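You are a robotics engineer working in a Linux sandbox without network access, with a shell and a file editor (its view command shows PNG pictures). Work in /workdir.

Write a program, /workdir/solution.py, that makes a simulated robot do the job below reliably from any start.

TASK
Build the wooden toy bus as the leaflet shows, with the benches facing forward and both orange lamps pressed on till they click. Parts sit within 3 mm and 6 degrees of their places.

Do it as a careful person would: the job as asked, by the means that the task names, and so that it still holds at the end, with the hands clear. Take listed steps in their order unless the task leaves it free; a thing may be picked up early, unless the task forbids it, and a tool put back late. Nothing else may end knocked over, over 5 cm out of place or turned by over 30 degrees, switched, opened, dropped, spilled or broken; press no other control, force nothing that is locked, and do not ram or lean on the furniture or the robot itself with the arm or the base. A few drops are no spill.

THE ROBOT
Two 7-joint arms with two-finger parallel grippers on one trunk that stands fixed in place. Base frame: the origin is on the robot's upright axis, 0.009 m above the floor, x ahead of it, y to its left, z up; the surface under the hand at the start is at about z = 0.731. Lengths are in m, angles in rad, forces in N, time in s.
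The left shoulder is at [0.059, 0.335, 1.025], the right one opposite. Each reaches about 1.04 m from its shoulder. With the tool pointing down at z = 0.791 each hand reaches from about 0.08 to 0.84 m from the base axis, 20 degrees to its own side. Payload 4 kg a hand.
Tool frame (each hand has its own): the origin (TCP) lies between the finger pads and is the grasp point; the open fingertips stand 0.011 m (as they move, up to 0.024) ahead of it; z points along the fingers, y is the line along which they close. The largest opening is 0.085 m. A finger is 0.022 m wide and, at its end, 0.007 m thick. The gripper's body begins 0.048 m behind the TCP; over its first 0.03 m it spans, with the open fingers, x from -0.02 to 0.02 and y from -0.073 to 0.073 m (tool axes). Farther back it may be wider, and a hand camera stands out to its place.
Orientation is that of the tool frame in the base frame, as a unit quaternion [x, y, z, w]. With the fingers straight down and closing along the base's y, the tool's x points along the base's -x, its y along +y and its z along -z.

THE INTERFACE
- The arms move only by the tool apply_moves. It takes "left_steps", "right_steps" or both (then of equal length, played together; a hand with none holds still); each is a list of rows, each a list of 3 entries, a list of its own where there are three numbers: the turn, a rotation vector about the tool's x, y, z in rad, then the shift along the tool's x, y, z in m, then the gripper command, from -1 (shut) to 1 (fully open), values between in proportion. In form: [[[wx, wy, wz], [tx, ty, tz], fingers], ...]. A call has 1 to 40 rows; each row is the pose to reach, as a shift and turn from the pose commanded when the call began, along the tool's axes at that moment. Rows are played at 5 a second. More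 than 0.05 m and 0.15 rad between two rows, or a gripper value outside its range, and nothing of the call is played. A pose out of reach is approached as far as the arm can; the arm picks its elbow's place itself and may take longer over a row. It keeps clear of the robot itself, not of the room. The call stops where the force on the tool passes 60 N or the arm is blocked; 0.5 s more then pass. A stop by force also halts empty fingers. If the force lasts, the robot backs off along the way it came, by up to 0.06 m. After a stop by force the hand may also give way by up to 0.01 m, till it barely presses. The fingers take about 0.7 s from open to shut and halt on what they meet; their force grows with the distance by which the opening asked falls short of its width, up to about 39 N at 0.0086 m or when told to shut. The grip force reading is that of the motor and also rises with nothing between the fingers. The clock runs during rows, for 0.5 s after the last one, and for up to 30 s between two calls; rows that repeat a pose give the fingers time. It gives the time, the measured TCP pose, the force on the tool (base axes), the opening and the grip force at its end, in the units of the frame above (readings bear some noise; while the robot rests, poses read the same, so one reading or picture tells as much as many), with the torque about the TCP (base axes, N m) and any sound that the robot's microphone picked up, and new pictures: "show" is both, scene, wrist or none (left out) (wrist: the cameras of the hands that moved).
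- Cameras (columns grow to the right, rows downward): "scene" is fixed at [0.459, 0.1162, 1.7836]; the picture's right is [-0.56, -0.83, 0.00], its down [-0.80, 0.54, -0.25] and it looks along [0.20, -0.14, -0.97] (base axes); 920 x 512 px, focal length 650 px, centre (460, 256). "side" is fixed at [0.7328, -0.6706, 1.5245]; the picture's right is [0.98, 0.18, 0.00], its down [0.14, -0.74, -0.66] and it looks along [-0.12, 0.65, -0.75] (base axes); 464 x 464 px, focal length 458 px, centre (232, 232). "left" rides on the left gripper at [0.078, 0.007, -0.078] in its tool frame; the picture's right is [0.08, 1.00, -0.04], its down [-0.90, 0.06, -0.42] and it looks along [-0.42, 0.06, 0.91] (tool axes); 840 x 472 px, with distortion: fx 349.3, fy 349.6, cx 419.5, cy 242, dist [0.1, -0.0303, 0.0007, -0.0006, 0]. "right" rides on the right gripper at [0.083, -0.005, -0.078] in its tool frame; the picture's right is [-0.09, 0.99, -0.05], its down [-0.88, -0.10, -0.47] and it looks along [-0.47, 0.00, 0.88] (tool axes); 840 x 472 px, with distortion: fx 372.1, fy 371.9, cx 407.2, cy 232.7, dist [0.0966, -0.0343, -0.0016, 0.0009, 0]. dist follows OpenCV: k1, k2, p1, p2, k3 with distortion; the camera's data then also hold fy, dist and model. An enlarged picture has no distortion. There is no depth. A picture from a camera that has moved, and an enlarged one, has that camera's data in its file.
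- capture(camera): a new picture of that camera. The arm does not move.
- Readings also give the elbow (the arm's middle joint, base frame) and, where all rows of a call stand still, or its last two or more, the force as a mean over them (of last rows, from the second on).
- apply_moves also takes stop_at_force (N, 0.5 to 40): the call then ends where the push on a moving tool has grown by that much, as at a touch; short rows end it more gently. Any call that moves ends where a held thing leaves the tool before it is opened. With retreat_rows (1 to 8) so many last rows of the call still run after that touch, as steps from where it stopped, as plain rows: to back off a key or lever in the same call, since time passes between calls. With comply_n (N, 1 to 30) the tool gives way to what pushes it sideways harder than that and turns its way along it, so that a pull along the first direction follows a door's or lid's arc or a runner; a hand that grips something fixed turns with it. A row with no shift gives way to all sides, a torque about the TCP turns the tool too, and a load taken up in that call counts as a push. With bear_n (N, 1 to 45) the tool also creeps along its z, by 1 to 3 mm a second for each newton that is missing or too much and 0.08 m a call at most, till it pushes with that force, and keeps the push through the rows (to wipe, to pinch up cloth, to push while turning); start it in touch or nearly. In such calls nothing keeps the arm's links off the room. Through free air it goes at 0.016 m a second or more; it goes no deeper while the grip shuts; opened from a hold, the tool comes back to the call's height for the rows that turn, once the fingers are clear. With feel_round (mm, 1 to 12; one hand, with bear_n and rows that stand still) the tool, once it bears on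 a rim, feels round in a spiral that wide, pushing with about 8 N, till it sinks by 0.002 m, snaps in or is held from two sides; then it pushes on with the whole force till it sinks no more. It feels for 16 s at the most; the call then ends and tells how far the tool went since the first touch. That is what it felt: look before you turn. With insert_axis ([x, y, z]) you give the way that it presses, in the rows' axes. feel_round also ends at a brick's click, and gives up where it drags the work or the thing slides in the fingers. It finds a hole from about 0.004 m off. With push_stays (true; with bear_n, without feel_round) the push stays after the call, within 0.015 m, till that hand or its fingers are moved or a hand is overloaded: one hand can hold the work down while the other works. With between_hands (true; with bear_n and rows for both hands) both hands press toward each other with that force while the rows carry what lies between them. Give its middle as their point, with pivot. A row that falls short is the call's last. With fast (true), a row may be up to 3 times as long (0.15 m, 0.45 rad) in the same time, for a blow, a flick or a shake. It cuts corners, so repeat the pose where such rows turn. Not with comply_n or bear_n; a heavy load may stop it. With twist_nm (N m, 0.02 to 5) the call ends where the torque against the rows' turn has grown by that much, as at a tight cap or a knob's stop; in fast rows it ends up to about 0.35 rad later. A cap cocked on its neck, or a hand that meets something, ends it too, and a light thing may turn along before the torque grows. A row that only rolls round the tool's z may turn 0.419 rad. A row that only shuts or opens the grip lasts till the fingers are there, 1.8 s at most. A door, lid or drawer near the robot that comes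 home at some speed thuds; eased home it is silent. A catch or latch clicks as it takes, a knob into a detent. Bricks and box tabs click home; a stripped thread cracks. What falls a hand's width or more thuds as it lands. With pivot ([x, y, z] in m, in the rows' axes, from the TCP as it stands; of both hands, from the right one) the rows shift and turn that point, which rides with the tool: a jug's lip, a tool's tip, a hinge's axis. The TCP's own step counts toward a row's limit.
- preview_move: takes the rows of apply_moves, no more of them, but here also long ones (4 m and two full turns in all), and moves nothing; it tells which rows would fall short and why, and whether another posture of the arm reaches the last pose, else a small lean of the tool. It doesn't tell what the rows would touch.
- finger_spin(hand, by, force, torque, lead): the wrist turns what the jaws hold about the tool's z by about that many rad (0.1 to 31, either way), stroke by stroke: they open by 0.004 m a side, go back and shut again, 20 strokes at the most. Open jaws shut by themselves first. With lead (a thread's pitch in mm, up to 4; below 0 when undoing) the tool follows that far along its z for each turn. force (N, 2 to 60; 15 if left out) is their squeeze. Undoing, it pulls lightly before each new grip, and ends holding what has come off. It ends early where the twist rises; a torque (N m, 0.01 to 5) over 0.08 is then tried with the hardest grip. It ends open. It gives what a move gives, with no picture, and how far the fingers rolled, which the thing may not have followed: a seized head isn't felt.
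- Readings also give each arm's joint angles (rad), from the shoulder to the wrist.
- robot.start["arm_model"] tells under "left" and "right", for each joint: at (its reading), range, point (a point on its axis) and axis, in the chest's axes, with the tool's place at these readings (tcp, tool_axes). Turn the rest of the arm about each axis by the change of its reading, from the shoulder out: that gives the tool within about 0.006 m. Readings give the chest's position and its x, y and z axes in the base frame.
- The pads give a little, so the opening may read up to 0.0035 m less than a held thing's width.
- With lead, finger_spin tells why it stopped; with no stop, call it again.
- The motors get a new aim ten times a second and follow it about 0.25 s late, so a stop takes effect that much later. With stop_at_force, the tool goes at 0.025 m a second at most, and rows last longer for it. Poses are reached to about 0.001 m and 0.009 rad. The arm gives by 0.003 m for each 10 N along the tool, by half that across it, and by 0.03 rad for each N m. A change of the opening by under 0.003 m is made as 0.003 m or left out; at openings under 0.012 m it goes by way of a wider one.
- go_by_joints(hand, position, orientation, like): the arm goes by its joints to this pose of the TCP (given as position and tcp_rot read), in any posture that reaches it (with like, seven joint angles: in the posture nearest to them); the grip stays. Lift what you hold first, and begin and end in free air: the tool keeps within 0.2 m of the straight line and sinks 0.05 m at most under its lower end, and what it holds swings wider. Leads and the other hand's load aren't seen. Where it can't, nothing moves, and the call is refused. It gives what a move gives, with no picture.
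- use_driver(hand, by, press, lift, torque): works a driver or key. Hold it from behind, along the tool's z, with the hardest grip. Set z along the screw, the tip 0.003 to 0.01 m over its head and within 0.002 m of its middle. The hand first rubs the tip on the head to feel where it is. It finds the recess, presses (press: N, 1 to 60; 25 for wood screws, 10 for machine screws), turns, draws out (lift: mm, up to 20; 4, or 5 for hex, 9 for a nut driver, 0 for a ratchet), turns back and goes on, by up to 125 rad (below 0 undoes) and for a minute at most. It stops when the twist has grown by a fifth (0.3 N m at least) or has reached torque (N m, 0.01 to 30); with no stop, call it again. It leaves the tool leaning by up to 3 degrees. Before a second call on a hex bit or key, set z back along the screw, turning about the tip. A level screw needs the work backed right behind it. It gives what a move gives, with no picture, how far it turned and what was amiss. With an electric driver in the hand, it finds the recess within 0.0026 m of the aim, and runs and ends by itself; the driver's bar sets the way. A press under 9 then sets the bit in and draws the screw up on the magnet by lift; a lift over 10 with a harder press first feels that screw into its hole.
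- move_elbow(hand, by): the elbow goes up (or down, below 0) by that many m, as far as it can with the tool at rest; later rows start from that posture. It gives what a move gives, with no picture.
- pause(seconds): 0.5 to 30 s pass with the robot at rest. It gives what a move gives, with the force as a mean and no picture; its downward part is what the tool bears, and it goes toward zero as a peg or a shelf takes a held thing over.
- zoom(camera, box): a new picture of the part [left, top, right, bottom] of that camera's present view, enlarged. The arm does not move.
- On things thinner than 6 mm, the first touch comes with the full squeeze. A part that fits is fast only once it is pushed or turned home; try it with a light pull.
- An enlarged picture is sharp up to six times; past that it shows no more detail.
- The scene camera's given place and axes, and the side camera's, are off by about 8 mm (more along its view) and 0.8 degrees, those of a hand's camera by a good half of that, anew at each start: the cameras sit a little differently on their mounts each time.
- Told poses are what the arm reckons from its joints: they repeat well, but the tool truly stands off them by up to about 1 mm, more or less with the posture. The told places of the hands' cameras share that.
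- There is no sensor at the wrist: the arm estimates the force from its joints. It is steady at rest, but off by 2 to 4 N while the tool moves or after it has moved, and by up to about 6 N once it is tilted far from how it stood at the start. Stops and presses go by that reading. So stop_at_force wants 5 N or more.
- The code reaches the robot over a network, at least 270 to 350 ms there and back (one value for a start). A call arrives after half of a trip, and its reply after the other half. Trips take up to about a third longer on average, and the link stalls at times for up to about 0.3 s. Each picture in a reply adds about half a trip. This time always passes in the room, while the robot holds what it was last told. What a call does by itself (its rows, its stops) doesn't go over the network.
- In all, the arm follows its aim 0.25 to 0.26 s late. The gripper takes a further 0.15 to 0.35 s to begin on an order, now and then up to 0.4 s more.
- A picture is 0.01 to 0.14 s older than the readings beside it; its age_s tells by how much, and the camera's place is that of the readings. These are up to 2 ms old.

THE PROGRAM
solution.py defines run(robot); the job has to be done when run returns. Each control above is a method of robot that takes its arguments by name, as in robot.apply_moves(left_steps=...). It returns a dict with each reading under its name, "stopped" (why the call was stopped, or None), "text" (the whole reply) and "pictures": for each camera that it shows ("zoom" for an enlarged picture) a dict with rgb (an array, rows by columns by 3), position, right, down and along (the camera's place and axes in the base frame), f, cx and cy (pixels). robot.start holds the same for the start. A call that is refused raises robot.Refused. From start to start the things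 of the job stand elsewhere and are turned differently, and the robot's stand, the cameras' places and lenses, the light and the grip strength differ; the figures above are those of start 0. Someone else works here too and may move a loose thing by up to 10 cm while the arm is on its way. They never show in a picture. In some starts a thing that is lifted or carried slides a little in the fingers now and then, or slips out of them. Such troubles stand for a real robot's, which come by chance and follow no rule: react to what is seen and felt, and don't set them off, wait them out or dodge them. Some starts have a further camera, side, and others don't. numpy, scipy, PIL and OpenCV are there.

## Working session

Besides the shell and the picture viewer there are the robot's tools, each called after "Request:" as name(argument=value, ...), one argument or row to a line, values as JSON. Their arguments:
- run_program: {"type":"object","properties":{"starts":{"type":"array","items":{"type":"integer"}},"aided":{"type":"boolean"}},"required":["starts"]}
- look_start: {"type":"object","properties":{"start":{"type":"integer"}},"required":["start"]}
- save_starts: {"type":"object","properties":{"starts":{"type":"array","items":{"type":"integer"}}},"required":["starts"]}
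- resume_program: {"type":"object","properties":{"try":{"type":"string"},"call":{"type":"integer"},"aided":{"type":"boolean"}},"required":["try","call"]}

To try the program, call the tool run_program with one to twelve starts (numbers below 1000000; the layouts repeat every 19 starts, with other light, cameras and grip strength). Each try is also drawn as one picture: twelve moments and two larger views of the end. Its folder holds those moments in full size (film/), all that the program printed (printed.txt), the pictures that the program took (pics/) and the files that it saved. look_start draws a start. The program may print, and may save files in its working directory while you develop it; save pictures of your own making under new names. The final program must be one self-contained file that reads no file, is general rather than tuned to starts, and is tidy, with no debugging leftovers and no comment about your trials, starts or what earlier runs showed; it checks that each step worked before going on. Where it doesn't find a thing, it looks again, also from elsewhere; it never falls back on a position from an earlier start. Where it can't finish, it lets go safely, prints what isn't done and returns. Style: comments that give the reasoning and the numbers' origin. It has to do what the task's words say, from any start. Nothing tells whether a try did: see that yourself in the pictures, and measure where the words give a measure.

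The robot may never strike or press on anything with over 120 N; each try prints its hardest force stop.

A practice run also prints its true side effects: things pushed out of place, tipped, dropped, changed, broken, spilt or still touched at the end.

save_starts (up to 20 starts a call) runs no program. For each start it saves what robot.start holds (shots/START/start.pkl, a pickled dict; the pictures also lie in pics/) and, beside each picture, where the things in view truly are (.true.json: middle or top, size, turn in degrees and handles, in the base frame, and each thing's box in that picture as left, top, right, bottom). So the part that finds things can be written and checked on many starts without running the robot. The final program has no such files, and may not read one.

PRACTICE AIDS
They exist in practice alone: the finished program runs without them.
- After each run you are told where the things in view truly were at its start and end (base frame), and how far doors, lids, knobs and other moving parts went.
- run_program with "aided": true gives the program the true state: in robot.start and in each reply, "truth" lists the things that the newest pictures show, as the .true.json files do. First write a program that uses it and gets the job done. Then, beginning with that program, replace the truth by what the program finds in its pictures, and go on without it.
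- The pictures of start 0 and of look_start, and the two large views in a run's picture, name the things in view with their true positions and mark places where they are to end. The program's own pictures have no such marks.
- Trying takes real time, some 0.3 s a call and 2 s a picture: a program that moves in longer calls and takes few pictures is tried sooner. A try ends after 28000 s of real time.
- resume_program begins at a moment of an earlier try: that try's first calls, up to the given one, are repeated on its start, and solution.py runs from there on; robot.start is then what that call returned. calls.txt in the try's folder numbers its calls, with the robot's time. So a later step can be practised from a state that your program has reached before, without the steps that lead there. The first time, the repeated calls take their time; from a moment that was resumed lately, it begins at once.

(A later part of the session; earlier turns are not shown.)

```bash
cd /workdir && cat src/60_planning.py src/70_motion.py
```

```text
# ---------------------------------------------------------------------------
# Planning: which hand takes a part in which grip, and on which way.
# ---------------------------------------------------------------------------

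Grip = collections.namedtuple("Grip", "cost pose width")  # pose: the tool in the part's frame.
# A route runs from the carrying height down to the grip; joints is the posture at its top.
Route = collections.namedtuple("Route", "cost body path joints opening")
Plan = collections.namedtuple("Plan", "cost arm grip pick put final")
FAR, NEAR, HOVER = -6, -3, -2  # Places on a route's path from which the camera looks.
STEEPEST = 1.1  # Leaning further than this, the hand's body comes too near the table.
SIGHT = unit(np.array([-0.08, 0, 0.1]))  # From a hand's camera to its fingertips.
LONGEST = 0.727  # From shoulder to wrist, with the elbow all but straight.


@functools.cache
def grips(part, scale):
    """Each hold from all sides in steps of 15 degrees, with the camera on either side."""
    cloud, found = scale * part.shape.cloud, []
    for hold, step, roll in itertools.product(part.holds, (*range(24), 0.5, -0.5), (1, -1)):
        point, axis, width, bite, cost = hold
        width, ahead = width * MM * scale, rotation(axis * step * np.pi / 12) @ -(X if axis[2] else Z)
        axes = np.column_stack([np.cross(roll * axis, ahead), roll * axis, ahead])
        # What lies low on the table can only be had with the pads' ends or corners.
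        for aside, depth, extra in ((0, bite, 0), (0, bite / 2, 0.5), (5, 4.5, 0.7), (-5, 4.5, 0.7),
                                    (7.5, 2, 1.5), (-7.5, 2, 1.5)):
            if width < WIDEST - 2.5 * MM:
                pose = frame(axes, np.array(point) * MM * scale
                             - axes @ (aside * MM, 0, fingertip(width) - depth * MM))
                if hand(pose, width + 3 * MM).clearance(cloud) > 0.5 * MM:
                    found.append(Grip(cost + extra, pose, width))
    return found


class Obstacles:
    """The surfaces of all things but those left out, as points sorted by height."""

    def __init__(self, place, *left_out):
        bodies = place.without(*left_out)
        points = np.vstack([np.zeros(3), *(body.cloud() for body in bodies)])
        self.points = points[np.argsort(points[:, 2])]
        self.columns = self.points.T.copy()
        self.table = place.table
        self.top = max((body.corners()[:, 2].max() for body in bodies if body.shape is not LEAFLET),
                       default=place.table)

    def gaps(self, body):
        """How near each block of the body comes to any thing, up to 10 mm."""
        gaps = []
        for block in body.shape.blocks:
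            corners = body.world(block.corners)
            low, high = corners.min(axis=0) - 0.01, corners.max(axis=0) + 0.01
            layer = slice(*np.searchsorted(self.columns[2], (low[2], high[2])))
            x, y, _ = self.columns[:, layer]
            near = self.points[layer][(x > low[0]) & (x < high[0]) & (y > low[1]) & (y < high[1])]
            gaps.append(block.distance(body.local(near)).min(initial=0.01) if len(near) else 0.01)
        return np.array(gaps)

    def room(self, pose, opening):
        """What the hand has to spare, beyond 1 mm at the fingers and 4 mm elsewhere."""
        body = hand(pose, opening)
        margins = np.array([MM if block.middle[2] > -0.02 else 4 * MM for block in body.shape.blocks])
        lowest = np.array([(block.corners @ pose[2, :3]).min() for block in body.shape.blocks])
        if pose[2, 3] + (lowest - margins).min() < self.table:
            return -1.0
        return (self.gaps(body) - margins).min()

    def passable(self, pose, opening, load):
        """Whether the hand stays clear, and what it carries (bodies in the tool frame)."""
        return self.room(pose, opening) > 0 and all(
            self.gaps(body).min() > 2 * MM for body in moved(load, pose))


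def way_up(arm, low, lift, height):
    """Straight up by lift, then back along the tool, which keeps the place in the camera's view."""
    path = [low, shifted(low, lift * Z)]
    stretch = max(0.7, arm.stretch(path[1]))
    while len(path) < -FAR or path[-1][2, 3] < height:
        pose = shifted(path[-1], 0.03 * (-low[:3, 2] if len(path) < -FAR else Z))
        inward = unit((arm.shoulder - apply(pose, arm.wrist)) * (1, 1, 0))
        pose = shifted(pose, 1.2 * max(0.0, arm.stretch(pose) - stretch) * inward)
        path.append(shifted(pose, np.clip(NEAREST - apply(pose, arm.wrist)[0], 0, 0.03) * X))
    return path


def cheapest(bounds, evaluate, near_enough=0.1):
    """The cheapest result over an array's indices; none can cost less than its bound."""
    best = None
    for index in zip(*np.unravel_index(np.argsort(bounds, axis=None), bounds.shape)):
        if bounds[index] >= (best.cost - near_enough if best else np.inf):
            break
        result = evaluate(*index)
        if result and (not best or result.cost < best.cost):
            best = result
    return best


class Station:
    """A place at which a part is taken or left, and the routes to it by arm and grip.

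    The part goes straight up or down by lift, and the fingers open wider than it by spare.
    With a swivel, they come at it askew by that angle, and turn it as they close.
    """

    def __init__(self, part, arms, choices, obstacles, body, lift, spare, swivel=0.0):
        self.arms, self.grips, self.obstacles, self.body = arms, choices, obstacles, body
        self.lift, self.spare, self.swivel, self.routes = lift, spare, swivel, {}
        poses = np.array(part.alike(spun(body.middle, swivel) @ body.pose))
        self.bodies = [body.at(pose) for pose in poses]
        tools = poses @ np.array([grip.pose for grip in choices])[:, None]
        lowest = np.array([(hand(np.eye(4), grip.width).shape.corners @ row[:, 2, :3].T).min(axis=0)
                           for grip, row in zip(choices, tools)]) + tools[..., 2, 3]
        lean, slant = np.arccos(-tools[..., 2, 2].clip(-1, 1)), np.abs(tools[..., 2, 1])
        possible = (lean < STEEPEST) & (lowest > obstacles.table + MM) & (
            slant < np.minimum(0.6, slant.min(axis=1, keepdims=True) + 0.1))
        # An upright tool, level fingers, a steep view, a bent arm and little turning are surest.
        flat = np.maximum(0, np.arccos(-tools[..., 2, :3] @ SIGHT) - 0.7)
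        self.costs = np.zeros((len(arms), *lean.shape))
        for costs, arm in zip(self.costs, arms):
            wrists = tools[..., :3, :3] @ arm.wrist + tools[..., :3, 3]
            stretch = length(wrists + lift * Z - arm.shoulder)
            turning = length((tools - arm.pose)[..., :3, 0])
            costs[:] = np.where(
                possible & (stretch < LONGEST) & (wrists[..., 0] > NEAREST),
                0.8 * lean + 2 * slant + 2.5 * flat ** 2 + 4 * np.maximum(0, stretch - 0.66)
                + 0.08 * turning, np.inf)
        self.bounds = self.costs.min(axis=2)

    def route(self, a, g):
        """The best route for the arm and the grip with these numbers, or None."""
        if (a, g) not in self.routes:
            best = cheapest(self.costs[a, g], lambda i: self.trace(
                self.arms[a], self.grips[g], self.bodies[i], self.costs[a, g, i]),
                0.1 if len(self.bodies) <= 2 else 0.4)
            self.routes[a, g], self.bounds[a, g] = best, best.cost if best else np.inf
        return self.routes[a, g]

    def best_arm(self):
        found = cheapest(self.bounds, self.route, np.inf)
        return found and next(self.arms[a] for (a, _), route in self.routes.items() if route is found)

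    def trace(self, arm, grip, body, cost):
        """The route on which hand and part stay clear and the joints in range, or None."""
        obstacles, low, load = self.obstacles, body.pose @ grip.pose, [body.at(inverse(grip.pose))]
        if obstacles.room(low, grip.width) < 0:
            return None
        for spare in (self.spare, self.spare / 2, 0.005):
            opening = min(WIDEST, grip.width + max(spare, 0.005))
            room = obstacles.room(low, opening)
            if room > 3 * MM:
                break
        if self.swivel:
            room = min(room, hand(low, opening).clearance(self.body.cloud()) - 2 * MM)
        cost += 60 * max(0, 5 * MM - room) + 25 * (grip.width + self.spare - opening)
        lowest = min(thing.corners()[:, 2].min() for thing in (body, hand(low, opening)))
        height = obstacles.top + 0.03 + low[2, 3] - lowest
        postures = arm.postures(low) if room > 0 else []
        for extra in (0, 0.03, 0.08) if postures else ():
            path = way_up(arm, low, self.lift + extra, height)
            rows = straight(low, path[1]) + path[2:]
            passed = next(filter(None, (arm.rehearse(joints, rows) for joints in postures[:3])), None)
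            if passed and all(obstacles.passable(pose, opening, load) for pose in path[1:]):
                cost += 4 * extra + max(0, 0.45 - min(map(arm.slack, passed)))
                return Route(cost, body, path[::-1], passed[-1], opening)
        return None


def connect(start, end, final):
    """The best plan from one station to the other, or None."""
    prices = np.add.outer([0.15 * arm.parked for arm in start.arms], [grip.cost for grip in start.grips])

    def evaluate(a, g):
        put = end.route(a, g)
        pick = put and start.route(a, g)
        return pick and Plan(prices[a, g] + pick.cost + put.cost, start.arms[a], start.grips[g],
                             pick, put, final)

    return cheapest(prices + start.bounds + end.bounds, evaluate)


def free_spots(place, part, obstacles, goal):
    """Places on the table with room for the part and the hand, those nearest the goal first."""
    grid = np.array(list(itertools.product(np.arange(0.3, 0.9, 0.02), np.arange(-0.7, 0.7, 0.02))))
    room = cKDTree(obstacles.points[::3, :2]).query(grid)[0] - part.shape.radius
    spots = []
    for i in np.argsort(length(grid - goal[:2]) - 3 * np.minimum(room, 0.05)):
        if (room[i] > 0.012 and place.inland(grid[i]) > 0.05 + part.shape.radius / 2
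                and all(length(grid[i] - spot) > 0.06 for spot in spots)):
            spots.append(grid[i])
            yield grid[i]


def plan_move(place, arms, name, former=None, direct=True):
    """Take the part to its seat; failing that, to where it can be gripped anew.

    A former plan's place for that is tried first. A part in a hand stays in that grip.
    """
    part, seat, obstacles = PARTS[name], place.seat(name), Obstacles(place, name)
    held = [(a, Grip(3.0, inverse(body.pose), arm.width))
            for a, arm in enumerate(arms) for body in arm.load]
    choices = [*(grip for _, grip in held), *grips(part, place.scale)]
    station = functools.partial(Station, part, arms, choices, obstacles)
    target = station(seat, part.depth + 0.008, 0.008)

    def sources():
        if held:
            source = station(seat, 0, 0)
            source.bounds[:] = np.inf
            source.bounds[held[0][0], 0], source.routes[held[0][0], 0] = 0, Route(0, seat, [], None, 0)
            yield source
            return
        # A lift of 20 mm frees a part from the rack; 8 mm a side leave the fingers room for errors.
        body = place.things[name]
        yield station(body, max(0.02, target.lift - length(body.middle - seat.middle)), 0.016)
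        if name not in place.riders["rack"]:
            yield from (station(body, 0.02, 0.05, angle) for angle in (0.35, -0.35, 0.7, -0.7))

    def stops(source):
        """Batches of stations on the table, between the arms that bring and fetch the part."""
        if former and not former.final and obstacles.gaps(former.put.body).min() > 0.008:
            yield [station(former.put.body, 0.02, 0.016)]
        goal = (source.best_arm().shoulder + target.best_arm().shoulder) / 2 + 0.42 * X
        bodies = [part.lying(rest, place.table, place.scale) for rest in part.rests]
        for spot in itertools.islice(free_spots(place, part, obstacles, goal), 10):
            yield [station(body.at(turn(angle * Z, (*spot, 0)) @ body.pose), 0.02, 0.016)
                   for body in bodies for angle in np.arange(8) * np.pi / 4]

    def relay(source, stop):
        there = connect(source, stop, False)
        makeshifts.extend([there] if there else [])
        onward = there and connect(stop, target, True)
        return onward and there._replace(cost=there.cost + onward.cost)

    if not target.best_arm():
        raise Setback(f"no grip can seat the {name}")
    makeshifts = []
    for source in filter(Station.best_arm, sources()):
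        plan = direct and connect(source, target, True)
        for batch in () if plan else stops(source):
            bounds = [(source.bounds + stop.bounds).min() + (stop.bounds + target.bounds).min()
                      for stop in batch]
            plan = cheapest(np.array(bounds), lambda i: relay(source, batch[i]), 1.5)
            if plan:
                break
        if plan:
            return plan
    # Where one new grip is not enough, the part is at least brought into the open.
    if not makeshifts:
        raise Setback(f"no grip can bring the {name} to its seat")
    return min(makeshifts, key=first)


# ---------------------------------------------------------------------------
# Getting about. Only one arm works at a time; the other waits beside its shoulder.
# ---------------------------------------------------------------------------

def downward(yaw, origin=(0, 0, 0)):
    return frame(rotation(yaw * Z) @ np.diag([-1.0, 1, -1]), origin)


# Out of the other arm's way and of the scene camera's, with the last joint near its middle.
PARKING = {"left": downward(3.0, (0.25, 0.6, 1.05)), "right": downward(1.5, (0.25, -0.6, 1.05))}


def corrected(route, low):
    """The route moved so that it ends at low, as long as that is about what was planned."""
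    change = twist_between(route.path[-1], low)
    if length(change[:3]) > 0.012 or length(change[3:]) > 0.12:
        raise Setback("things have shifted since the move was planned")
    return route._replace(path=[nudged(pose, change) for pose in route.path])


class Pilot:
    """Takes the hands from place to place above the things on the table."""

    def __init__(self, arms, place):
        self.arms, self.place = arms, place

    def travel(self, arm, pose, joints):
        """Go straight if that ends in the wanted posture, else by joints."""
        obstacles = Obstacles(self.place)

        def clear(poses):
            return all(obstacles.passable(pose, arm.width, arm.load) for pose in poses)

        rows = straight(arm.aim, pose)
        passed = arm.rehearse(arm.joints, rows)
        if passed and np.abs(passed[-1] - joints).max() < 0.3 and clear(rows[1:]):
            arm.go(rows)
            return
        # The joints take the hand along an arc; if that is not clear, it is drawn in and up.
        for detour in (0, 0.04, 0.1, 0.2):
            middle = (arm.joints + joints) / 2
            halfway = arm.forward(middle)[0]
            via = shifted(halfway, detour * (Z - 0.7 * X))
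            passed = arm.rehearse(middle, straight(halfway, via))
            if (passed and clear(arm.forward(between)[0] for end in (arm.joints, joints)
                                 for between in np.linspace(passed[-1], end, 8, endpoint=False))
                    and (not detour or arm.swing(via, passed[-1])) and arm.swing(pose, joints)):
                return
        raise Setback(f"the {arm.side} arm found no way")

    def park(self, but=None):
        for arm in self.arms:
            if arm is not but and not arm.parked:
                arm.rise()
                self.travel(arm, PARKING[arm.side], arm.postures(PARKING[arm.side])[0])
                arm.parked = True

    def send(self, arm, pose, joints):
        self.park(but=arm)
        arm.rise()
        arm.parked = False
        self.travel(arm, pose, joints)

    def descend(self, arm, route, stage):
        """Go down the route to that stage, joining it on the way if the hand is close to it."""
        path = route.path[:stage + 1]
        offsets = np.array([twist_between(arm.aim, pose) for pose in path])
        nearest = length(offsets[:, :3]).argmin()
        rows = straight(arm.aim, path[nearest]) + path[nearest + 1:]
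        if (length(offsets[nearest, :3]) > 0.04 or length(offsets[nearest, 3:]) > 0.3
                or not arm.rehearse(arm.joints, rows + route.path[stage + 1:])):
            self.send(arm, path[0], route.joints)
            rows = path
        if not arm.load and abs(route.opening - arm.opening) > MM:
            arm.opening = route.opening
            rows += path[-1:] * (6 - len(rows))  # The fingers take up to 1.4 s.
        arm.way_back = route.path[::-1]
        arm.go(rows)

    def look_from(self, camera, point, distance, yaw, leans):
        """Aim a hand's camera at the point, with the first lean that the arm can take, if any."""
        arm, obstacles = camera.arm, Obstacles(self.place)
        bearing = np.arctan2(*(point - arm.shoulder)[1::-1])
        for further, lean in itertools.product((0, 0.08), leans):
            axes = turn(bearing * Z) @ turn(-lean * Y) @ downward(yaw)
            # A little above the picture's middle, the fingers are out of the way.
            pose = shifted(axes, point - apply(axes @ camera.carried, (distance + further) * (Z - 0.13 * Y)))
            postures = arm.postures(pose)
            if (postures and apply(pose, arm.wrist)[0] > NEAREST - 0.05
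                    and obstacles.passable(shifted(pose, -0.03 * Z), arm.width, arm.load)):
                self.send(arm, pose, postures[0])
                return True
        return False
```

```bash
cd /workdir && cat src/80_job.py
```

```text
# ---------------------------------------------------------------------------
# The job
# ---------------------------------------------------------------------------

LEANS = (0.3, 0.1, 0.5, -0.2, 0.7)  # Of the tool, for looking down; the camera leans 0.45 against it.
PECKS = ((0, 0), (2, 0), (-2, 0), (0, 0), (0, 2), (0, -2), (4, 0), (-4, 0))  # In mm.
ATTEMPTS = 16  # For each part; one that has to be gripped anew takes two.


class Builder:
    def __init__(self, robot):
        self.arms = [Arm(robot, side) for side in ("left", "right")]
        self.cameras = {arm: Camera(robot, arm.side, arm) for arm in self.arms}
        self.scene = Camera(robot, "scene")
        self.place = Workplace()
        self.pilot = Pilot(self.arms, self.place)

    # -- Looking around --

    def get_bearings(self):
        """Measure the table's height, the kit's size and the cameras' errors on the chassis."""
        place = self.place
        self.pilot.park()
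        view = self.scene.shoot()
        place.find_table(view)
        chassis = next(filter(None, map(place.find_chassis, itertools.chain([view], self.sweep()))), None)
        if chassis is None:
            raise Setback("the chassis is not to be seen")
        place.things["chassis"] = chassis
        place.find_leaflet(view)
        paper = view.sample(view.rgb, view.skin(place.things["leaflet"], [])[0])
        if len(paper):
            self.scene.balance(np.percentile(paper, 70, axis=0), np.ones(3))
        view = self.scene.shoot()
        shots = [(self.scene, view)]
        for arm in self.arms[::-1]:
            camera = self.cameras[arm]
            # Only views that differ in distance, turn and lean tell the errors apart.
            views = [camera.shoot() for stand in ((0.38, 1.5, (0.3, 0.1, 0.5)), (0.27, 3.1, (0.1, 0.3)),
                                                  (0.34, 4.6, (0.65, 0.45, 0.2)))
                     if self.pilot.look_from(camera, chassis.middle, *stand)]
            camera.balance(table_colour(views or [camera.shoot()]), table_colour([view]))
            shots += [(camera, seen) for seen in views]
        sightings = []
        for camera, seen in shots:
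            score, (found,) = locate([chassis], seen, [], FLOATING, 0.05)
            if score > LIKELY:
                sightings.append((camera, seen, found))
        if len(sightings) < 3:
            raise Setback("the hands' cameras do not find the chassis")
        chassis = place.things["chassis"] = calibrate(sightings)
        place.scale, place.table = chassis.scale, chassis.pose[2, 3] - chassis.scale * DECK_HEIGHT
        place.find_table(view)
        place.find_leaflet(view)

    def nearest_camera(self, point):
        return self.cameras[min(self.arms, key=lambda arm: length(point - arm.shoulder))]

    def sweep(self, centre=(0.6, 0, 0)):
        """Views of the whole table from the hands' cameras, those around the centre first."""
        level = self.place.table
        grid = np.array(list(itertools.product((0.52, 0.76), np.linspace(-0.54, 0.54, 5), [level])))
        for point in (np.array([*centre[:2], level]), *grid[np.argsort(length(grid - centre))]):
            camera = self.nearest_camera(point)
            if self.pilot.look_from(camera, point, 0.38, 3.1, LEANS):
                yield camera.shoot()

    def survey(self):
        """Find all things anew in the scene camera; gives its picture."""
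        place = self.place
        self.pilot.park()
        views = self.scene.overview()
        place.follow("chassis", views[:1])
        place.find_rack(views)
        for name in place.loose():
            place.find_part(name, views)
        return views[0]

    def take_stock(self):
        """Find the whole kit; what the scene camera misses, with the hands' cameras."""
        place = self.place
        self.survey()
        missing = [name for name in place.loose() if name not in place.things]
        for view in self.sweep() if missing else ():
            if "rack" not in place.things:
                place.find_rack([view])
            missing = [name for name in missing
                       if name in place.loose() and place.find_part(name, [view]) < SURE]
            if not missing:
                break

    def look_around(self, spot, radius):
        """Enlarged pictures of the spot from 0.3 m: from above, and 20 degrees to either side."""
        camera = self.nearest_camera(spot)
        aside = np.cross(Z, unit((spot - camera.arm.shoulder) * (1, 1, 0)))
        rim = spot + (radius + 0.03) * np.array([X, -X, Y, -Y])
        return [camera.shoot(rim) for offset in (-0.11, 0, 0.11)
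                if self.pilot.look_from(camera, spot + offset * aside, 0.3, 3.1, LEANS)]

    def track_down(self, name):
        """Find a lost part: look closely at each spot where it may be, the likeliest first."""
        place, visited = self.place, []
        for view in itertools.chain([self.survey()], self.sweep(place.last_seen)):
            place.find_part(name, [view])
            spots = [place.things.pop(name).middle] if name in place.things else []
            for spot in (*spots, *itertools.islice(place.suspects(name, view), 1)):
                if all(length(spot - other) > 0.015 for other in visited):
                    visited.append(spot)
                    views = self.look_around(spot, PARTS[name].shape.radius)
                    if views and place.examine(name, spot, views):
                        return
        raise Impasse(f"the {name} is nowhere to be seen")

    # -- Taking and setting down --

    def approach(self, name):
        """Bring a hand over the part; gives a plan made from what its camera sees there."""
        place = self.place
        plan = plan_move(place, self.arms, name)
        for _ in range(4):
            arm, camera = plan.arm, self.cameras[plan.arm]
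            self.pilot.descend(arm, plan.pick, FAR)
            view = camera.shoot()
            place.watch(name, view)
            corners = place.things[name].corners()
            close = camera.shoot(np.vstack([corners + 0.015 * way for way in (X, -X, Y, -Y)]))
            if place.confirm(name, close):
                view = close
            elif place.find_part(name, [view]) < SURE:
                raise Setback(f"the {name} is not where it was")
            plan = plan_move(place, self.arms, name, plan)
            change = twist_between(arm.aim, plan.pick.path[FAR])
            if view is close and length(change[:3]) < 0.03 and length(change[3:]) < 0.3 and plan.arm is arm:
                break
        return plan, view

    def pick(self, name):
        """Take the part; gives the plan by which it was taken."""
        place = self.place
        plan, far = self.approach(name)
        arm, route, body, others = plan.arm, plan.pick, place.things[name], place.without(name)
        self.pilot.descend(arm, route, NEAR)
        near = self.cameras[arm].shoot(body.corners())
        found, = fit([body], [far, near], others, place.freedom(name), 3 * MM)
        if edge_agreement([found], [near], others) < FAINT:
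            place.lose(name)
            raise Setback(f"the {name} is not where it was")
        place.things[name] = found
        low = found.pose @ inverse(body.pose) @ route.path[-1]
        floor = hand(low, plan.grip.width).corners()[:, 2].min() - place.table
        route = corrected(route, shifted(low, max(0, MM - floor) * Z))
        hover, low = route.path[HOVER:]
        arm.way_back = route.path[::-1]
        if not arm.play(straight(arm.aim, hover, 0.005) + straight(hover, low, 0.005), stop_at_force=10):
            raise Setback(f"the fingers met something at the {name}")
        arm.set_opening(0)
        if abs(arm.width - plan.grip.width) > 4 * MM:
            arm.set_opening(route.opening)
            raise Setback(f"the fingers did not close on the {name} as they should")
        place.lose(name)
        place.held, arm.load = name, [found.at(inverse(plan.grip.pose))]
        arm.rise()
        return plan

    def measure_grip(self, arm):
        """See how the part truly sits in the fingers; gives the picture, blinded by the part."""
        view = self.cameras[arm].shoot()
        found = fit_in_hand(view.blinds.pop(), arm.pose, view, self.place.without())
        arm.load = moved([found], inverse(arm.pose))
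        view.blinds.append(found)
        return view

    def let_go(self, arm, opening):
        self.place.held, arm.load = None, []
        arm.set_opening(max(opening, 0.0125))  # To a smaller one, the fingers go by way of a wider.

    def set_down(self, name, plan):
        """Lay the part on the table, to be gripped anew."""
        arm, route, place = plan.arm, plan.put, self.place
        self.pilot.descend(arm, route, FAR)
        place.watch(name, self.measure_grip(arm))
        if Obstacles(place).gaps(route.body).min() < 5 * MM:
            raise Setback(f"the place for the {name} is no longer free")
        route = corrected(route, route.body.pose @ inverse(arm.load[0].pose))
        self.pilot.descend(arm, route, HOVER)
        arm.play(straight(arm.aim, route.path[-1], 2 * MM), stop_at_force=8)
        self.let_go(arm, route.opening)
        place.things[name] = route.body
        arm.rise()

    # -- Mounting --

    def look_past(self, arm, view, bodies):
        """A picture of the bodies from 0.14 m aside of the view, where most of them will show."""
        start, obstacles, others = arm.aim, Obstacles(self.place), self.place.without()

        def hidden(offset):
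            aside = View(view.rgb, shifted(view.pose, offset), view.focal, view.centre,
                         moved(view.blinds, frame(origin=offset)))
            return -aside.extent(bodies, others)

        for offset in sorted((rotation(i * np.pi / 6 * Z) @ (0.14 * X) for i in range(12)), key=hidden):
            rows = straight(start, shifted(start, offset))
            if (apply(rows[-1], arm.wrist)[0] > NEAREST and arm.rehearse(arm.joints, rows)
                    and all(obstacles.passable(pose, arm.width, arm.load) for pose in rows)):
                arm.go(rows)
                view = self.cameras[arm].shoot()
                arm.go(straight(arm.aim, start))
                break
        return view

    def measure_bus(self, name, arm, views, view):
        """Add the view to the views, and place the bus by what the part is to sit on."""
        place = self.place
        members = ["roof" if SEATS[name][2] == ROOF_TOP else "chassis"]
        if name == "roof":
            members += ["back panel", "windscreen"]
        bodies = [place.things[member] for member in members]
        if view.extent(bodies, place.without()) < 200:  # From above, the roof hides all below it.
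            if views:
                return
            view = self.look_past(arm, view, bodies)
        views.append(view)
        if place.follow("chassis", views, members) < LIKELY:
            self.survey()
            raise Setback("the bus is not where it was")

    @staticmethod
    def feel_in(arm, low, depth):
        """Lower the hand to low; where the part lands on a rim, lift it and try a little aside.

        The chamfers catch a part from 1.5 mm off, and the camera errs most along its line of
        sight. Feeling round under load would drag the bus along, as its wheels roll freely.
        """
        ahead = unit(low[:3, :3] @ SIGHT * (1, 1, 0))
        above = shifted(low, (depth + 4 * MM) * Z)
        arm.play(straight(arm.aim, above, 4 * MM), stop_at_force=12)
        for along, across in PECKS:
            offset = MM * (along * ahead + across * np.cross(Z, ahead))
            # Slow where a touch is to be expected. The ladder is left to sink the last 4 mm
            # by itself, since a push on it would lever the roof up.
            stages = [shifted(low, offset + height * Z) for height in
                      (depth + 4 * MM, depth - 5 * MM, 0.12 * depth, 0.04 * depth)]
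            arm.play(stages[:1] * 2, stop_at_force=12)
            arm.play([pose for start, end, step in zip(stages, stages[1:], (MM, 3 * MM, MM))
                      for pose in straight(start, end, step)], stop_at_force=8)
            gap = arm.pose[2, 3] - low[2, 3]
            if gap < depth - 3.5 * MM:
                break
            arm.go([shifted(arm.aim, 4 * MM * Z)])
        else:
            return False
        before = np.inf
        while 0.2 * depth < gap < before - 2 * MM:
            arm.bear_down(8)
            gap, before = arm.pose[2, 3] - low[2, 3], gap
        return True

    def insert(self, name, plan):
        """Line the part up in pictures that show it together with the bus, and lower it by feel."""
        place, part, arm, route = self.place, PARTS[name], plan.arm, plan.put
        views = []
        for stage in (FAR, HOVER):
            self.pilot.descend(arm, route, stage)
            self.measure_bus(name, arm, views, self.measure_grip(arm))
            seat = part.nearest_alike(place.seat(name).pose, route.body.pose)
            route = corrected(route, seat @ inverse(arm.load[0].pose))
        arm.way_back, arm.clicked = route.path[::-1], False
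        if not self.feel_in(arm, route.path[-1], part.depth * place.scale):
            raise Setback(f"the {name} did not go in")
        self.let_go(arm, route.opening)
        place.things[name] = place.seat(name)
        arm.go(straight(arm.aim, route.path[HOVER], 0.008))
        return route

    def press(self, name):
        """Press a lamp with the shut fingertips, harder and harder until it clicks."""
        place, seat = self.place, self.place.seat(name)
        top = place.scale * LAMP.shape.corners[:, 2].max()
        tips = Grip(0, downward(0, (top + fingertip(0)) * Z), 0)
        station = Station(LAMP, self.arms, [tips], Obstacles(place, name), seat, 0.012, 0)
        arm = station.best_arm()
        if not arm:
            raise Setback(f"no hand reaches the {name}")
        self.pilot.descend(arm, station.route(self.arms.index(arm), 0)._replace(opening=0), HOVER)
        arm.clicked = False
        for force in (8, 18, 27, 36, 45, 45):  # Push fits take up to 45 N.
            arm.bear_down(force)
            if arm.clicked:
                break
        arm.rise()
        if not arm.clicked:
            raise Setback(f"the {name} did not click")

    def inspect(self, name, arm, route):
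        """Make sure that the part sits in its place, from closer by if there is doubt."""
        views, pictures = [], []
        for stage in (FAR, NEAR):
            arm.go(straight(arm.aim, route.path[stage], 0.03))
            pictures.append(self.cameras[arm].shoot())
            self.measure_bus(name, arm, views, pictures[-1])
            if self.place.seated(name, list({*views, *pictures})):
                return
        raise Setback(f"the {name} does not sit in its place")

    def check_hands(self):
        """Note it if a part has slipped out."""
        for arm in self.arms:
            if arm.load:
                self.place.last_seen = arm.pose[:3, 3]
                arm.set_opening(0)
                if arm.width < EMPTY:
                    self.place.held, arm.load = None, []

    def lay_down(self):
        """Lower what a hand holds onto a free spot of the table, by touch, and let go."""
        for arm in self.arms:
            for body in arm.load:
                obstacles = Obstacles(self.place)
                spots = free_spots(self.place, body, obstacles, arm.shoulder + 0.5 * X)
                poses = (downward(yaw, (*spot, obstacles.top + 0.15)) for spot in spots for yaw in range(6))
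                pose = next(filter(arm.postures, poses), None)
                if pose is None:
                    raise Setback("there is no room to lay a part down")
                self.pilot.send(arm, pose, arm.postures(pose)[0])
                arm.way_back, self.place.last_seen = [pose], pose[:3, 3]
                low = shifted(pose, (obstacles.table + 0.027 - pose[2, 3]) * Z)
                arm.play(straight(pose, low, 3 * MM), stop_at_force=8)
                self.let_go(arm, arm.width + 0.02)

    def mount(self, name):
        """Bring one part to its seat, whatever goes amiss on the way."""
        place, in_doubt, misses = self.place, False, 0
        for _ in range(ATTEMPTS):
            try:
                if in_doubt:
                    self.check_hands()
                if place.held and misses > 3:
                    self.lay_down()
                if place.held:  # After three misses in one grip, the part is to be gripped anew.
                    plan = plan_move(place, self.arms, name, direct=misses < 3)
                else:
                    if name not in place.things:
                        self.track_down(name)
                    elif in_doubt:
                        self.survey()
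                    misses = 0
                    plan = self.pick(name)
                in_doubt = False
                if not plan.final:
                    self.set_down(name, plan)
                    continue
                route = self.insert(name, plan)
                if not plan.arm.clicked:
                    self.inspect(name, plan.arm, route)
                    if PARTS[name] is LAMP:
                        self.press(name)
                place.riders["chassis"].append(name)
                return
            except Setback as setback:
                print(f"Looking again: {setback}.")
                in_doubt, misses = True, misses + 1
        raise Impasse(f"the {name} could not be mounted")

    def finish(self):
        """Lay down what a hand still holds, and take the hands away."""
        self.check_hands()
        self.lay_down()
        self.pilot.park()


def run(robot):
    builder = Builder(robot)
    try:
        builder.get_bearings()
        builder.take_stock()
        for name in SEATS:
            builder.mount(name)
    except (Setback, Impasse, robot.Refused) as trouble:
        undone = [name for name in SEATS if name not in builder.place.riders["chassis"]]
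        print(f"Stopped, as {trouble}. Not mounted: {', '.join(undone)}.")
    try:
        builder.finish()
    except (Setback, robot.Refused) as trouble:
        print(f"The hands are not clear: {trouble}.")
```

```bash
cd /workdir && cat dev/lib.py dev/ed.py dev/debug.py dev/hooks.py dev/drop.py dev/lg.py dev/ms.py
```

```text
import os
os.environ["OPENBLAS_NUM_THREADS"]="1"
import glob,pickle,sys,os
sys.path.insert(0,'/workdir')
for f in sorted(glob.glob('/workdir/src/*.py')): exec(compile(open(f).read(),f,'exec'))
from tr import truth
from mont import mont
np.set_printoptions(precision=2,suppress=True,linewidth=200)
def rectify(v,pose,xr,yr,ppm=4,ax=(0,1),grid=10):
    xs=np.arange(xr[0],xr[1],1/ppm);ys=np.arange(yr[1],yr[0],-1/ppm)
    P=np.zeros((len(ys),len(xs),3));P[...,ax[0]]=xs*MM;P[...,ax[1]]=ys[:,None]*MM
    im=u8(v.sample(v.rgb,apply(pose,P)));o=im.copy()
    if grid:
        for x in range(-400,400,grid):
            u=int(round((x-xr[0])*ppm));cv2.line(o,(u,0),(u,len(ys)),(255,255,255) if x else (0,255,255),1)
            w=int(round((yr[1]-x)*ppm));cv2.line(o,(0,w),(len(xs),w),(255,255,255) if x else (0,255,255),1)
        im=cv2.addWeighted(im,.7,o,.3,0)
        for x in range(-400,400,2*grid):
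            cv2.putText(im,str(x),(int((x-xr[0])*ppm)-8,10),0,.35,(255,255,0));cv2.putText(im,str(x),(0,int((yr[1]-x)*ppm)+3),0,.35,(255,255,0))
    return im
def overlay(v,bodies,others=(),im=None):
    im=u8(v.rgb) if im is None else im
    for b in bodies:
        p,a,bold=v.edges(b,[*others,*bodies]);bold=bold>.5
        for u,bo in zip(v.project(p),bold):
            if abs(u).max()<5000: cv2.circle(im,(int(u[0]*8),int(u[1]*8)),7,(0,255,255) if bo else (255,0,255),-1,cv2.LINE_AA,3)
    return im
def tool(r,side): return frame(Rotation.from_quat(r[side+'_tcp_rot']).as_matrix(),r[side+'_position'])

def u8(x): return np.uint8(np.clip(x*255,0,255))
def mkview(p,mount=np.eye(4),gain=None):
    im=p['rgb'].reshape(-1,3)[::7].astype(float);g=(im[:,1]>im[:,0]*1.02)&(im[:,1]>im[:,2])
    if gain is None: gain=1.
    return View(np.clip(p['rgb']*gain/255,0,1).astype(np.float32),camera_pose(p)@mount,p['f'],np.array([p['cx'],p['cy']])-.5)
TN={'chassis':'toy bus chassis','bonnet':'blue toy bonnet','back panel':'green back panel','windscreen':'white windscreen frame','ladder':'orange toy ladder','grille':'silver toy grille','sign':'red roof sign','roof':'yellow toy roof','drum':'red toy drum','trunk':'brown toy trunk','bale':'toy coffee bale','churn':'silver toy churn',**{c+' bench':c+' toy bench' for c in('red','green','blue','yellow')}}
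class FakeCam:
    def __init__(s,n): s.name=n;s.arm=n!='scene';s.mount=np.eye(4);s.doubt=np.repeat([0.008,0.014],3)*(1 if n=='scene' else .6)
def lean(pose): return np.arccos(np.clip(-pose[2, 2], -1, 1))
import json
def pic(f):
    p=json.load(open(f[:-4]+'.json'));p['rgb']=cv2.imread(f)[...,::-1];return p
def sub(f,a,b):
    import glob
    f=glob.glob(f'/workdir/src/{f}*')[0] if isinstance(f,int) else f
    s=open(f).read();assert s.count(a)==1,(f,a,s.count(a));open(f,'w').write(s.replace(a,b))
def between(f,a,b,new):
    import glob
    f=glob.glob(f'/workdir/src/{f}*')[0] if isinstance(f,int) else f
    s=open(f).read();assert s.count(a)==1,(f,a,s.count(a));i=s.index(a);j=s.index(b,i+1) if b else len(s);open(f,'w').write(s[:i]+new+s[j:])


# ======== dev wrapper ========
import pickle,time,sys,os
np.set_printoptions(precision=1,suppress=True,linewidth=200)
D=type('D',(),{})();D.n=0;D.t=0;D.k=0;D.truth={};D.b=None
D.w=time.time()
def log(*a): print(f'[{D.n} {D.t:.0f}]',*a,flush=True)
class Spy:
    def __init__(s,r): s.r=r;s.start=r.start;s.Refused=r.Refused
    def __getattr__(s,n):
        def f(**k):
            try: r=getattr(s.r,n)(**k)
            except s.Refused as e: log('REFUSED',n,e);raise
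            D.n+=1;D.t=r.get('t',D.t)
            for t in r.get('truth',[]): D.truth[t['name']]=t
            if n not in('zoom','capture'):
                x=[l for l in r['text'].split('\n') if l.strip() and not l.startswith(('t:','left_','right_','chest')) and 'allow a turn' not in l]
                if r['stopped'] or x: log('  >',n,{a:b for a,b in k.items() if a in('bear_n','feel_round','stop_at_force')},' / '.join(x)[:330])
            return r
        return f
def wrap(owner,name,after):
    g=globals();f=g[name] if owner is None else getattr(owner,name)
    def w(*a,**k):
        t=time.time();r=f(*a,**k);D.dt=time.time()-t;after(r,*a,**k);return r
    if owner is None: g[name]=w
    else: setattr(owner,name,w)
def snap(tag,v,bodies,others=()):
    im=np.uint8(np.clip(v.rgb*255,0,255));raw=cv2.imencode('.jpg',im[...,::-1],[1,97,cv2.IMWRITE_JPEG_SAMPLING_FACTOR,cv2.IMWRITE_JPEG_SAMPLING_FACTOR_444])[1];D.k+=1
    P=D.b.place;nm=lambda b:next((n for n,p in PARTS.items() if p.shape is b.shape),None) or {id(CHASSIS):'chassis',id(RACK):'rack',id(LEAFLET):'leaflet'}.get(id(b.shape),round(b.shape.blocks[0].corners[:,1].min()*2,4))
    ser=lambda B:[(nm(b),b.pose,b.scale) for b in B]
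    with open('snaps.pkl','ab') as f: pickle.dump(dict(k=D.k,n=D.n,tag=tag,jpg=raw,pose=v.pose,f=v.focal,c=v.centre,bodies=ser(bodies),others=ser(others),blinds=ser(v.blinds),table=P.table),f)
    return f'#{D.k}'
def ln(p): return round(np.degrees(np.arccos(np.clip(-p[2,2],-1,1))))
def tw(a,b): return twist_between(a,b)*1e3
wrap(None,'plan_move',lambda P,pl,arms,n,*a,**k:log('plan',n,P.arm.side,f'{P.cost:.1f} w{P.grip.width*1e3:.0f} o{P.pick.opening*1e3:.0f} lean {ln(P.pick.path[-1]) if P.pick.path else "-"}/{ln(P.put.path[-1])}','' if P.final else 'RELAY',f'{D.dt:.0f}s'))
wrap(None,'calibrate',lambda b,S:log('calib',len(S),round(b.scale,4),b.pose[:3,3]*1e3,round(b.pose[2,3]-b.scale*DECK_HEIGHT,4),[round(float(agreement([b],[s[1]],[])),2) for s in S]))
def th(w,n): return [w.things[n]] if n in w.things else []
wrap(Workplace,'find_part',lambda r,w,n,V:(r<SURE or (D.dt>.5 and D.n>30)) and log('find',n,f'{r:.2f} {D.dt:.0f}s',w.things[n].middle*1e3 if n in w.things else '',snap('find '+n,V[0],th(w,n),w.without(n))))
wrap(Builder,'survey',lambda r,b:log('survey done',f'{D.dt:.0f}s'))
wrap(Builder,'mount',lambda r,b,n:log('MOUNTED',n,f'wall {time.time()-D.w:.0f} cpu {time.process_time():.0f}'))
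def sc(w,n,V): return f'{edge_agreement(th(w,n),V,w.without(n)):.2f}/{agreement(th(w,n),V,w.without(n)):.2f}' if th(w,n) else 'LOST'
wrap(Workplace,'confirm',lambda r,w,n,v:log(' confirm',sc(w,n,[v]),snap('confirm '+n,v,th(w,n),w.without(n))))
wrap(Workplace,'seated',lambda r,w,n,V:log(' seated',r,tw(w.seat(n).pose,D.fit[0].pose),sc(w,n,V),snap('seated '+n,V[-1],D.fit,w.without(n))))
def afit(r,B,V,O,*a):
    D.fit=r
    if sys._getframe(2).f_code.co_name=='pick': log(' near',tw(B[0].pose,r[0].pose),f'{edge_agreement(r,V[-1:],O):.2f}',snap('near',V[-1],r,O))
wrap(None,'fit',afit)
wrap(Builder,'pick',lambda P,b,n:log(' picked width',round(P.arm.width*1e3,1),round(P.grip.width*1e3,1)))
wrap(None,'fit_in_hand',lambda r,b,t,v,O:log(' grip',tw(inverse(t)@b.pose,inverse(t)@r.pose),f'{edge_agreement([r],[v],O):.2f}',snap('grip',v,[r],O)))
_follow=Workplace.follow
def follow(w,n,V,members=None,**k):
    m=members or w.group(n);old=w.things[m[0]].pose;r=_follow(w,n,V,members,**k)
    log(' follow',m[0],tw(old,w.things[m[0]].pose),f'{r:.2f}',snap('follow '+n,V[-1],[w.things[x] for x in m],w.without(*m)));return r
Workplace.follow=follow
wrap(Arm,'play',lambda r,arm,path,*a,**k:('stop_at_force' in k or 'bear_n' in k) and log('  guarded' if 'stop_at_force' in k else f'  bear {k["bear_n"]}',r,tw(path[-1],arm.pose),arm.reply[arm.side+'_ft_force']))
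_init=Builder.__init__
def init(s,r): _init(s,r);D.b=s
Builder.__init__=init
ATTEMPTS=9
def aex(r,w,n,spot,V):
    t=D.truth.get(TN.get(n));log('EXAMINE',n,r,'askew' if n in w.askew else 'flat',spot*1e3,sc(w,n,V),w.things[n].middle*1e3 if r else '',-w.things[n].pose[2,:3] if r else '',f'{D.dt:.0f}s','true',np.array(t['centre'])*1e3 if t else '',*[snap('examine '+n,v,th(w,n) or [Body(PARTS[n].shape,np.eye(4),w.scale).centred(spot)],w.without(n)) for v in V])
    D.ex=0 if r else getattr(D,'ex',0)+1
    if D.ex>5: D.ex=0;raise Impasse('dev: too many examinations')
wrap(Workplace,'examine',aex)
TN={'chassis':'toy bus chassis','bonnet':'blue toy bonnet','back panel':'green back panel','windscreen':'white windscreen frame','ladder':'orange toy ladder','grille':'silver toy grille','sign':'red roof sign','roof':'yellow toy roof','drum':'red toy drum','trunk':'brown toy trunk','bale':'toy coffee bale','churn':'silver toy churn',**{c+' bench':c+' toy bench' for c in('red','green','blue','yellow')}}
_run=run
def run(robot):
    so=sys.stdout;sys.stdout=open('log.txt','w')
    try: _run(Spy(robot))
    finally:
        sys.stdout.close();sys.stdout=so;L=open('log.txt').read().split('\n')
        print('\n'.join([l[:110] for l in L if l and l[0]!='['][:12]+[l for l in L if 'MOUNTED' in l][-1:]))

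# ---- drop drill: my own test opens the fingers once for some parts ----
import traceback
D.todo=set();D.rng=None
def dropit(arm,how):
    D.todo.discard(D.b.place.held);log('DROP',D.b.place.held,how,arm.pose[:3,3]*1e3)
    arm.set_opening(max(arm.width+.004,.0125));arm.set_opening(min(.085,arm.width+.02));raise Setback('drill')
_rise=Arm.rise
def rise(arm):
    if arm.load and D.b.place.held in D.todo and sys._getframe(1).f_code.co_name=='pick' and D.rng.random()<.55:
        H=[p for p in arm.way_back if p[2,3]>arm.aim[2,3]+5*MM];k=D.rng.integers(1,len(H)+1)
        arm.go(straight(arm.aim,H[0],.008)+H[1:k]);dropit(arm,'rise')
    _rise(arm)
Arm.rise=rise
_insert=Builder.insert
def insert(b,name,plan):
    if name in D.todo:
        arm=plan.arm;to=plan.put.path[0][:3,3]-arm.aim[:3,3];to[2]=max(0,to[2])
        rows=straight(arm.aim,shifted(arm.aim,to*D.rng.uniform(.2,.9)))
        if D.rng.random()<.6 and arm.rehearse(arm.joints,rows): arm.go(rows);dropit(arm,'carry')
        b.pilot.descend(arm,plan.put,FAR);dropit(arm,'bus')
    return _insert(b,name,plan)
Builder.insert=insert
_mount=Builder.mount
def mount(b,name):
    if D.rng is None:
        D.rng=np.random.default_rng(int(b.place.table*1e9));D.todo={n for n in PARTS if D.rng.random()<(.5 if 'bench' in n else .75)}
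    R=b.place.riders['chassis']
    if name=='roof' and not {'back panel','windscreen'}<=set(R) or SEATS[name][2]==ROOF_TOP and 'roof' not in R: return
    try: _mount(b,name)
    except Exception as e:
        print('FAILED',name,e if isinstance(e,Impasse) else traceback.format_exc())
        b.finish()
Builder.mount=mount
def run(robot):
    so=sys.stdout;sys.stdout=open('log.txt','w')
    try: _run(Spy(robot))
    finally:
        sys.stdout.close();sys.stdout=so;L=open('log.txt').read().split('\n')
        print(sum('DROP' in l for l in L),'drops',sum('MOUNTED' in l for l in L),'mounted',*[l[:80] for l in L if 'FAILED' in l])
# lg.py run:start:part ...   compact log of one part
import sys,re
for a in sys.argv[1:]:
    r,s,p=a.split(':');on=False;print('==',a)
    for l in open(f'/workdir/runs/{int(r):03d}_start{s}/log.txt'):
        if f'plan {p}' in l: on=True
        if on and not(l.split(']')[1:2] and l.split(']')[1].startswith('  follow')): print(re.sub(r'\s+',' ',l)[:150])
        if f'MOUNTED {p}' in l: break
# ms.py COLS run:k[w][r] ...  (run = e.g. 013_start218 or 13:218)
from sn import *
C={};ims=[];cols=int(sys.argv[1])
for a in sys.argv[2:]:
    *r,k=a.split(':')
    if r: run=f'{int(r[0]):03d}_start{r[1]}'
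    S=C.setdefault(run,load(run)) if run not in C else C[run]
    d=S[int(k.rstrip('rwm'))];v,B,O=get(d);ims.append(crop(v,B,O,1200//cols if cols>1 else 900,4 if 'w' in k else 2.2 if 'm' in k else 1.3,'r' not in k,run[9:]+':'+k+' '+d['tag']))
sheet(ims,cols)
```

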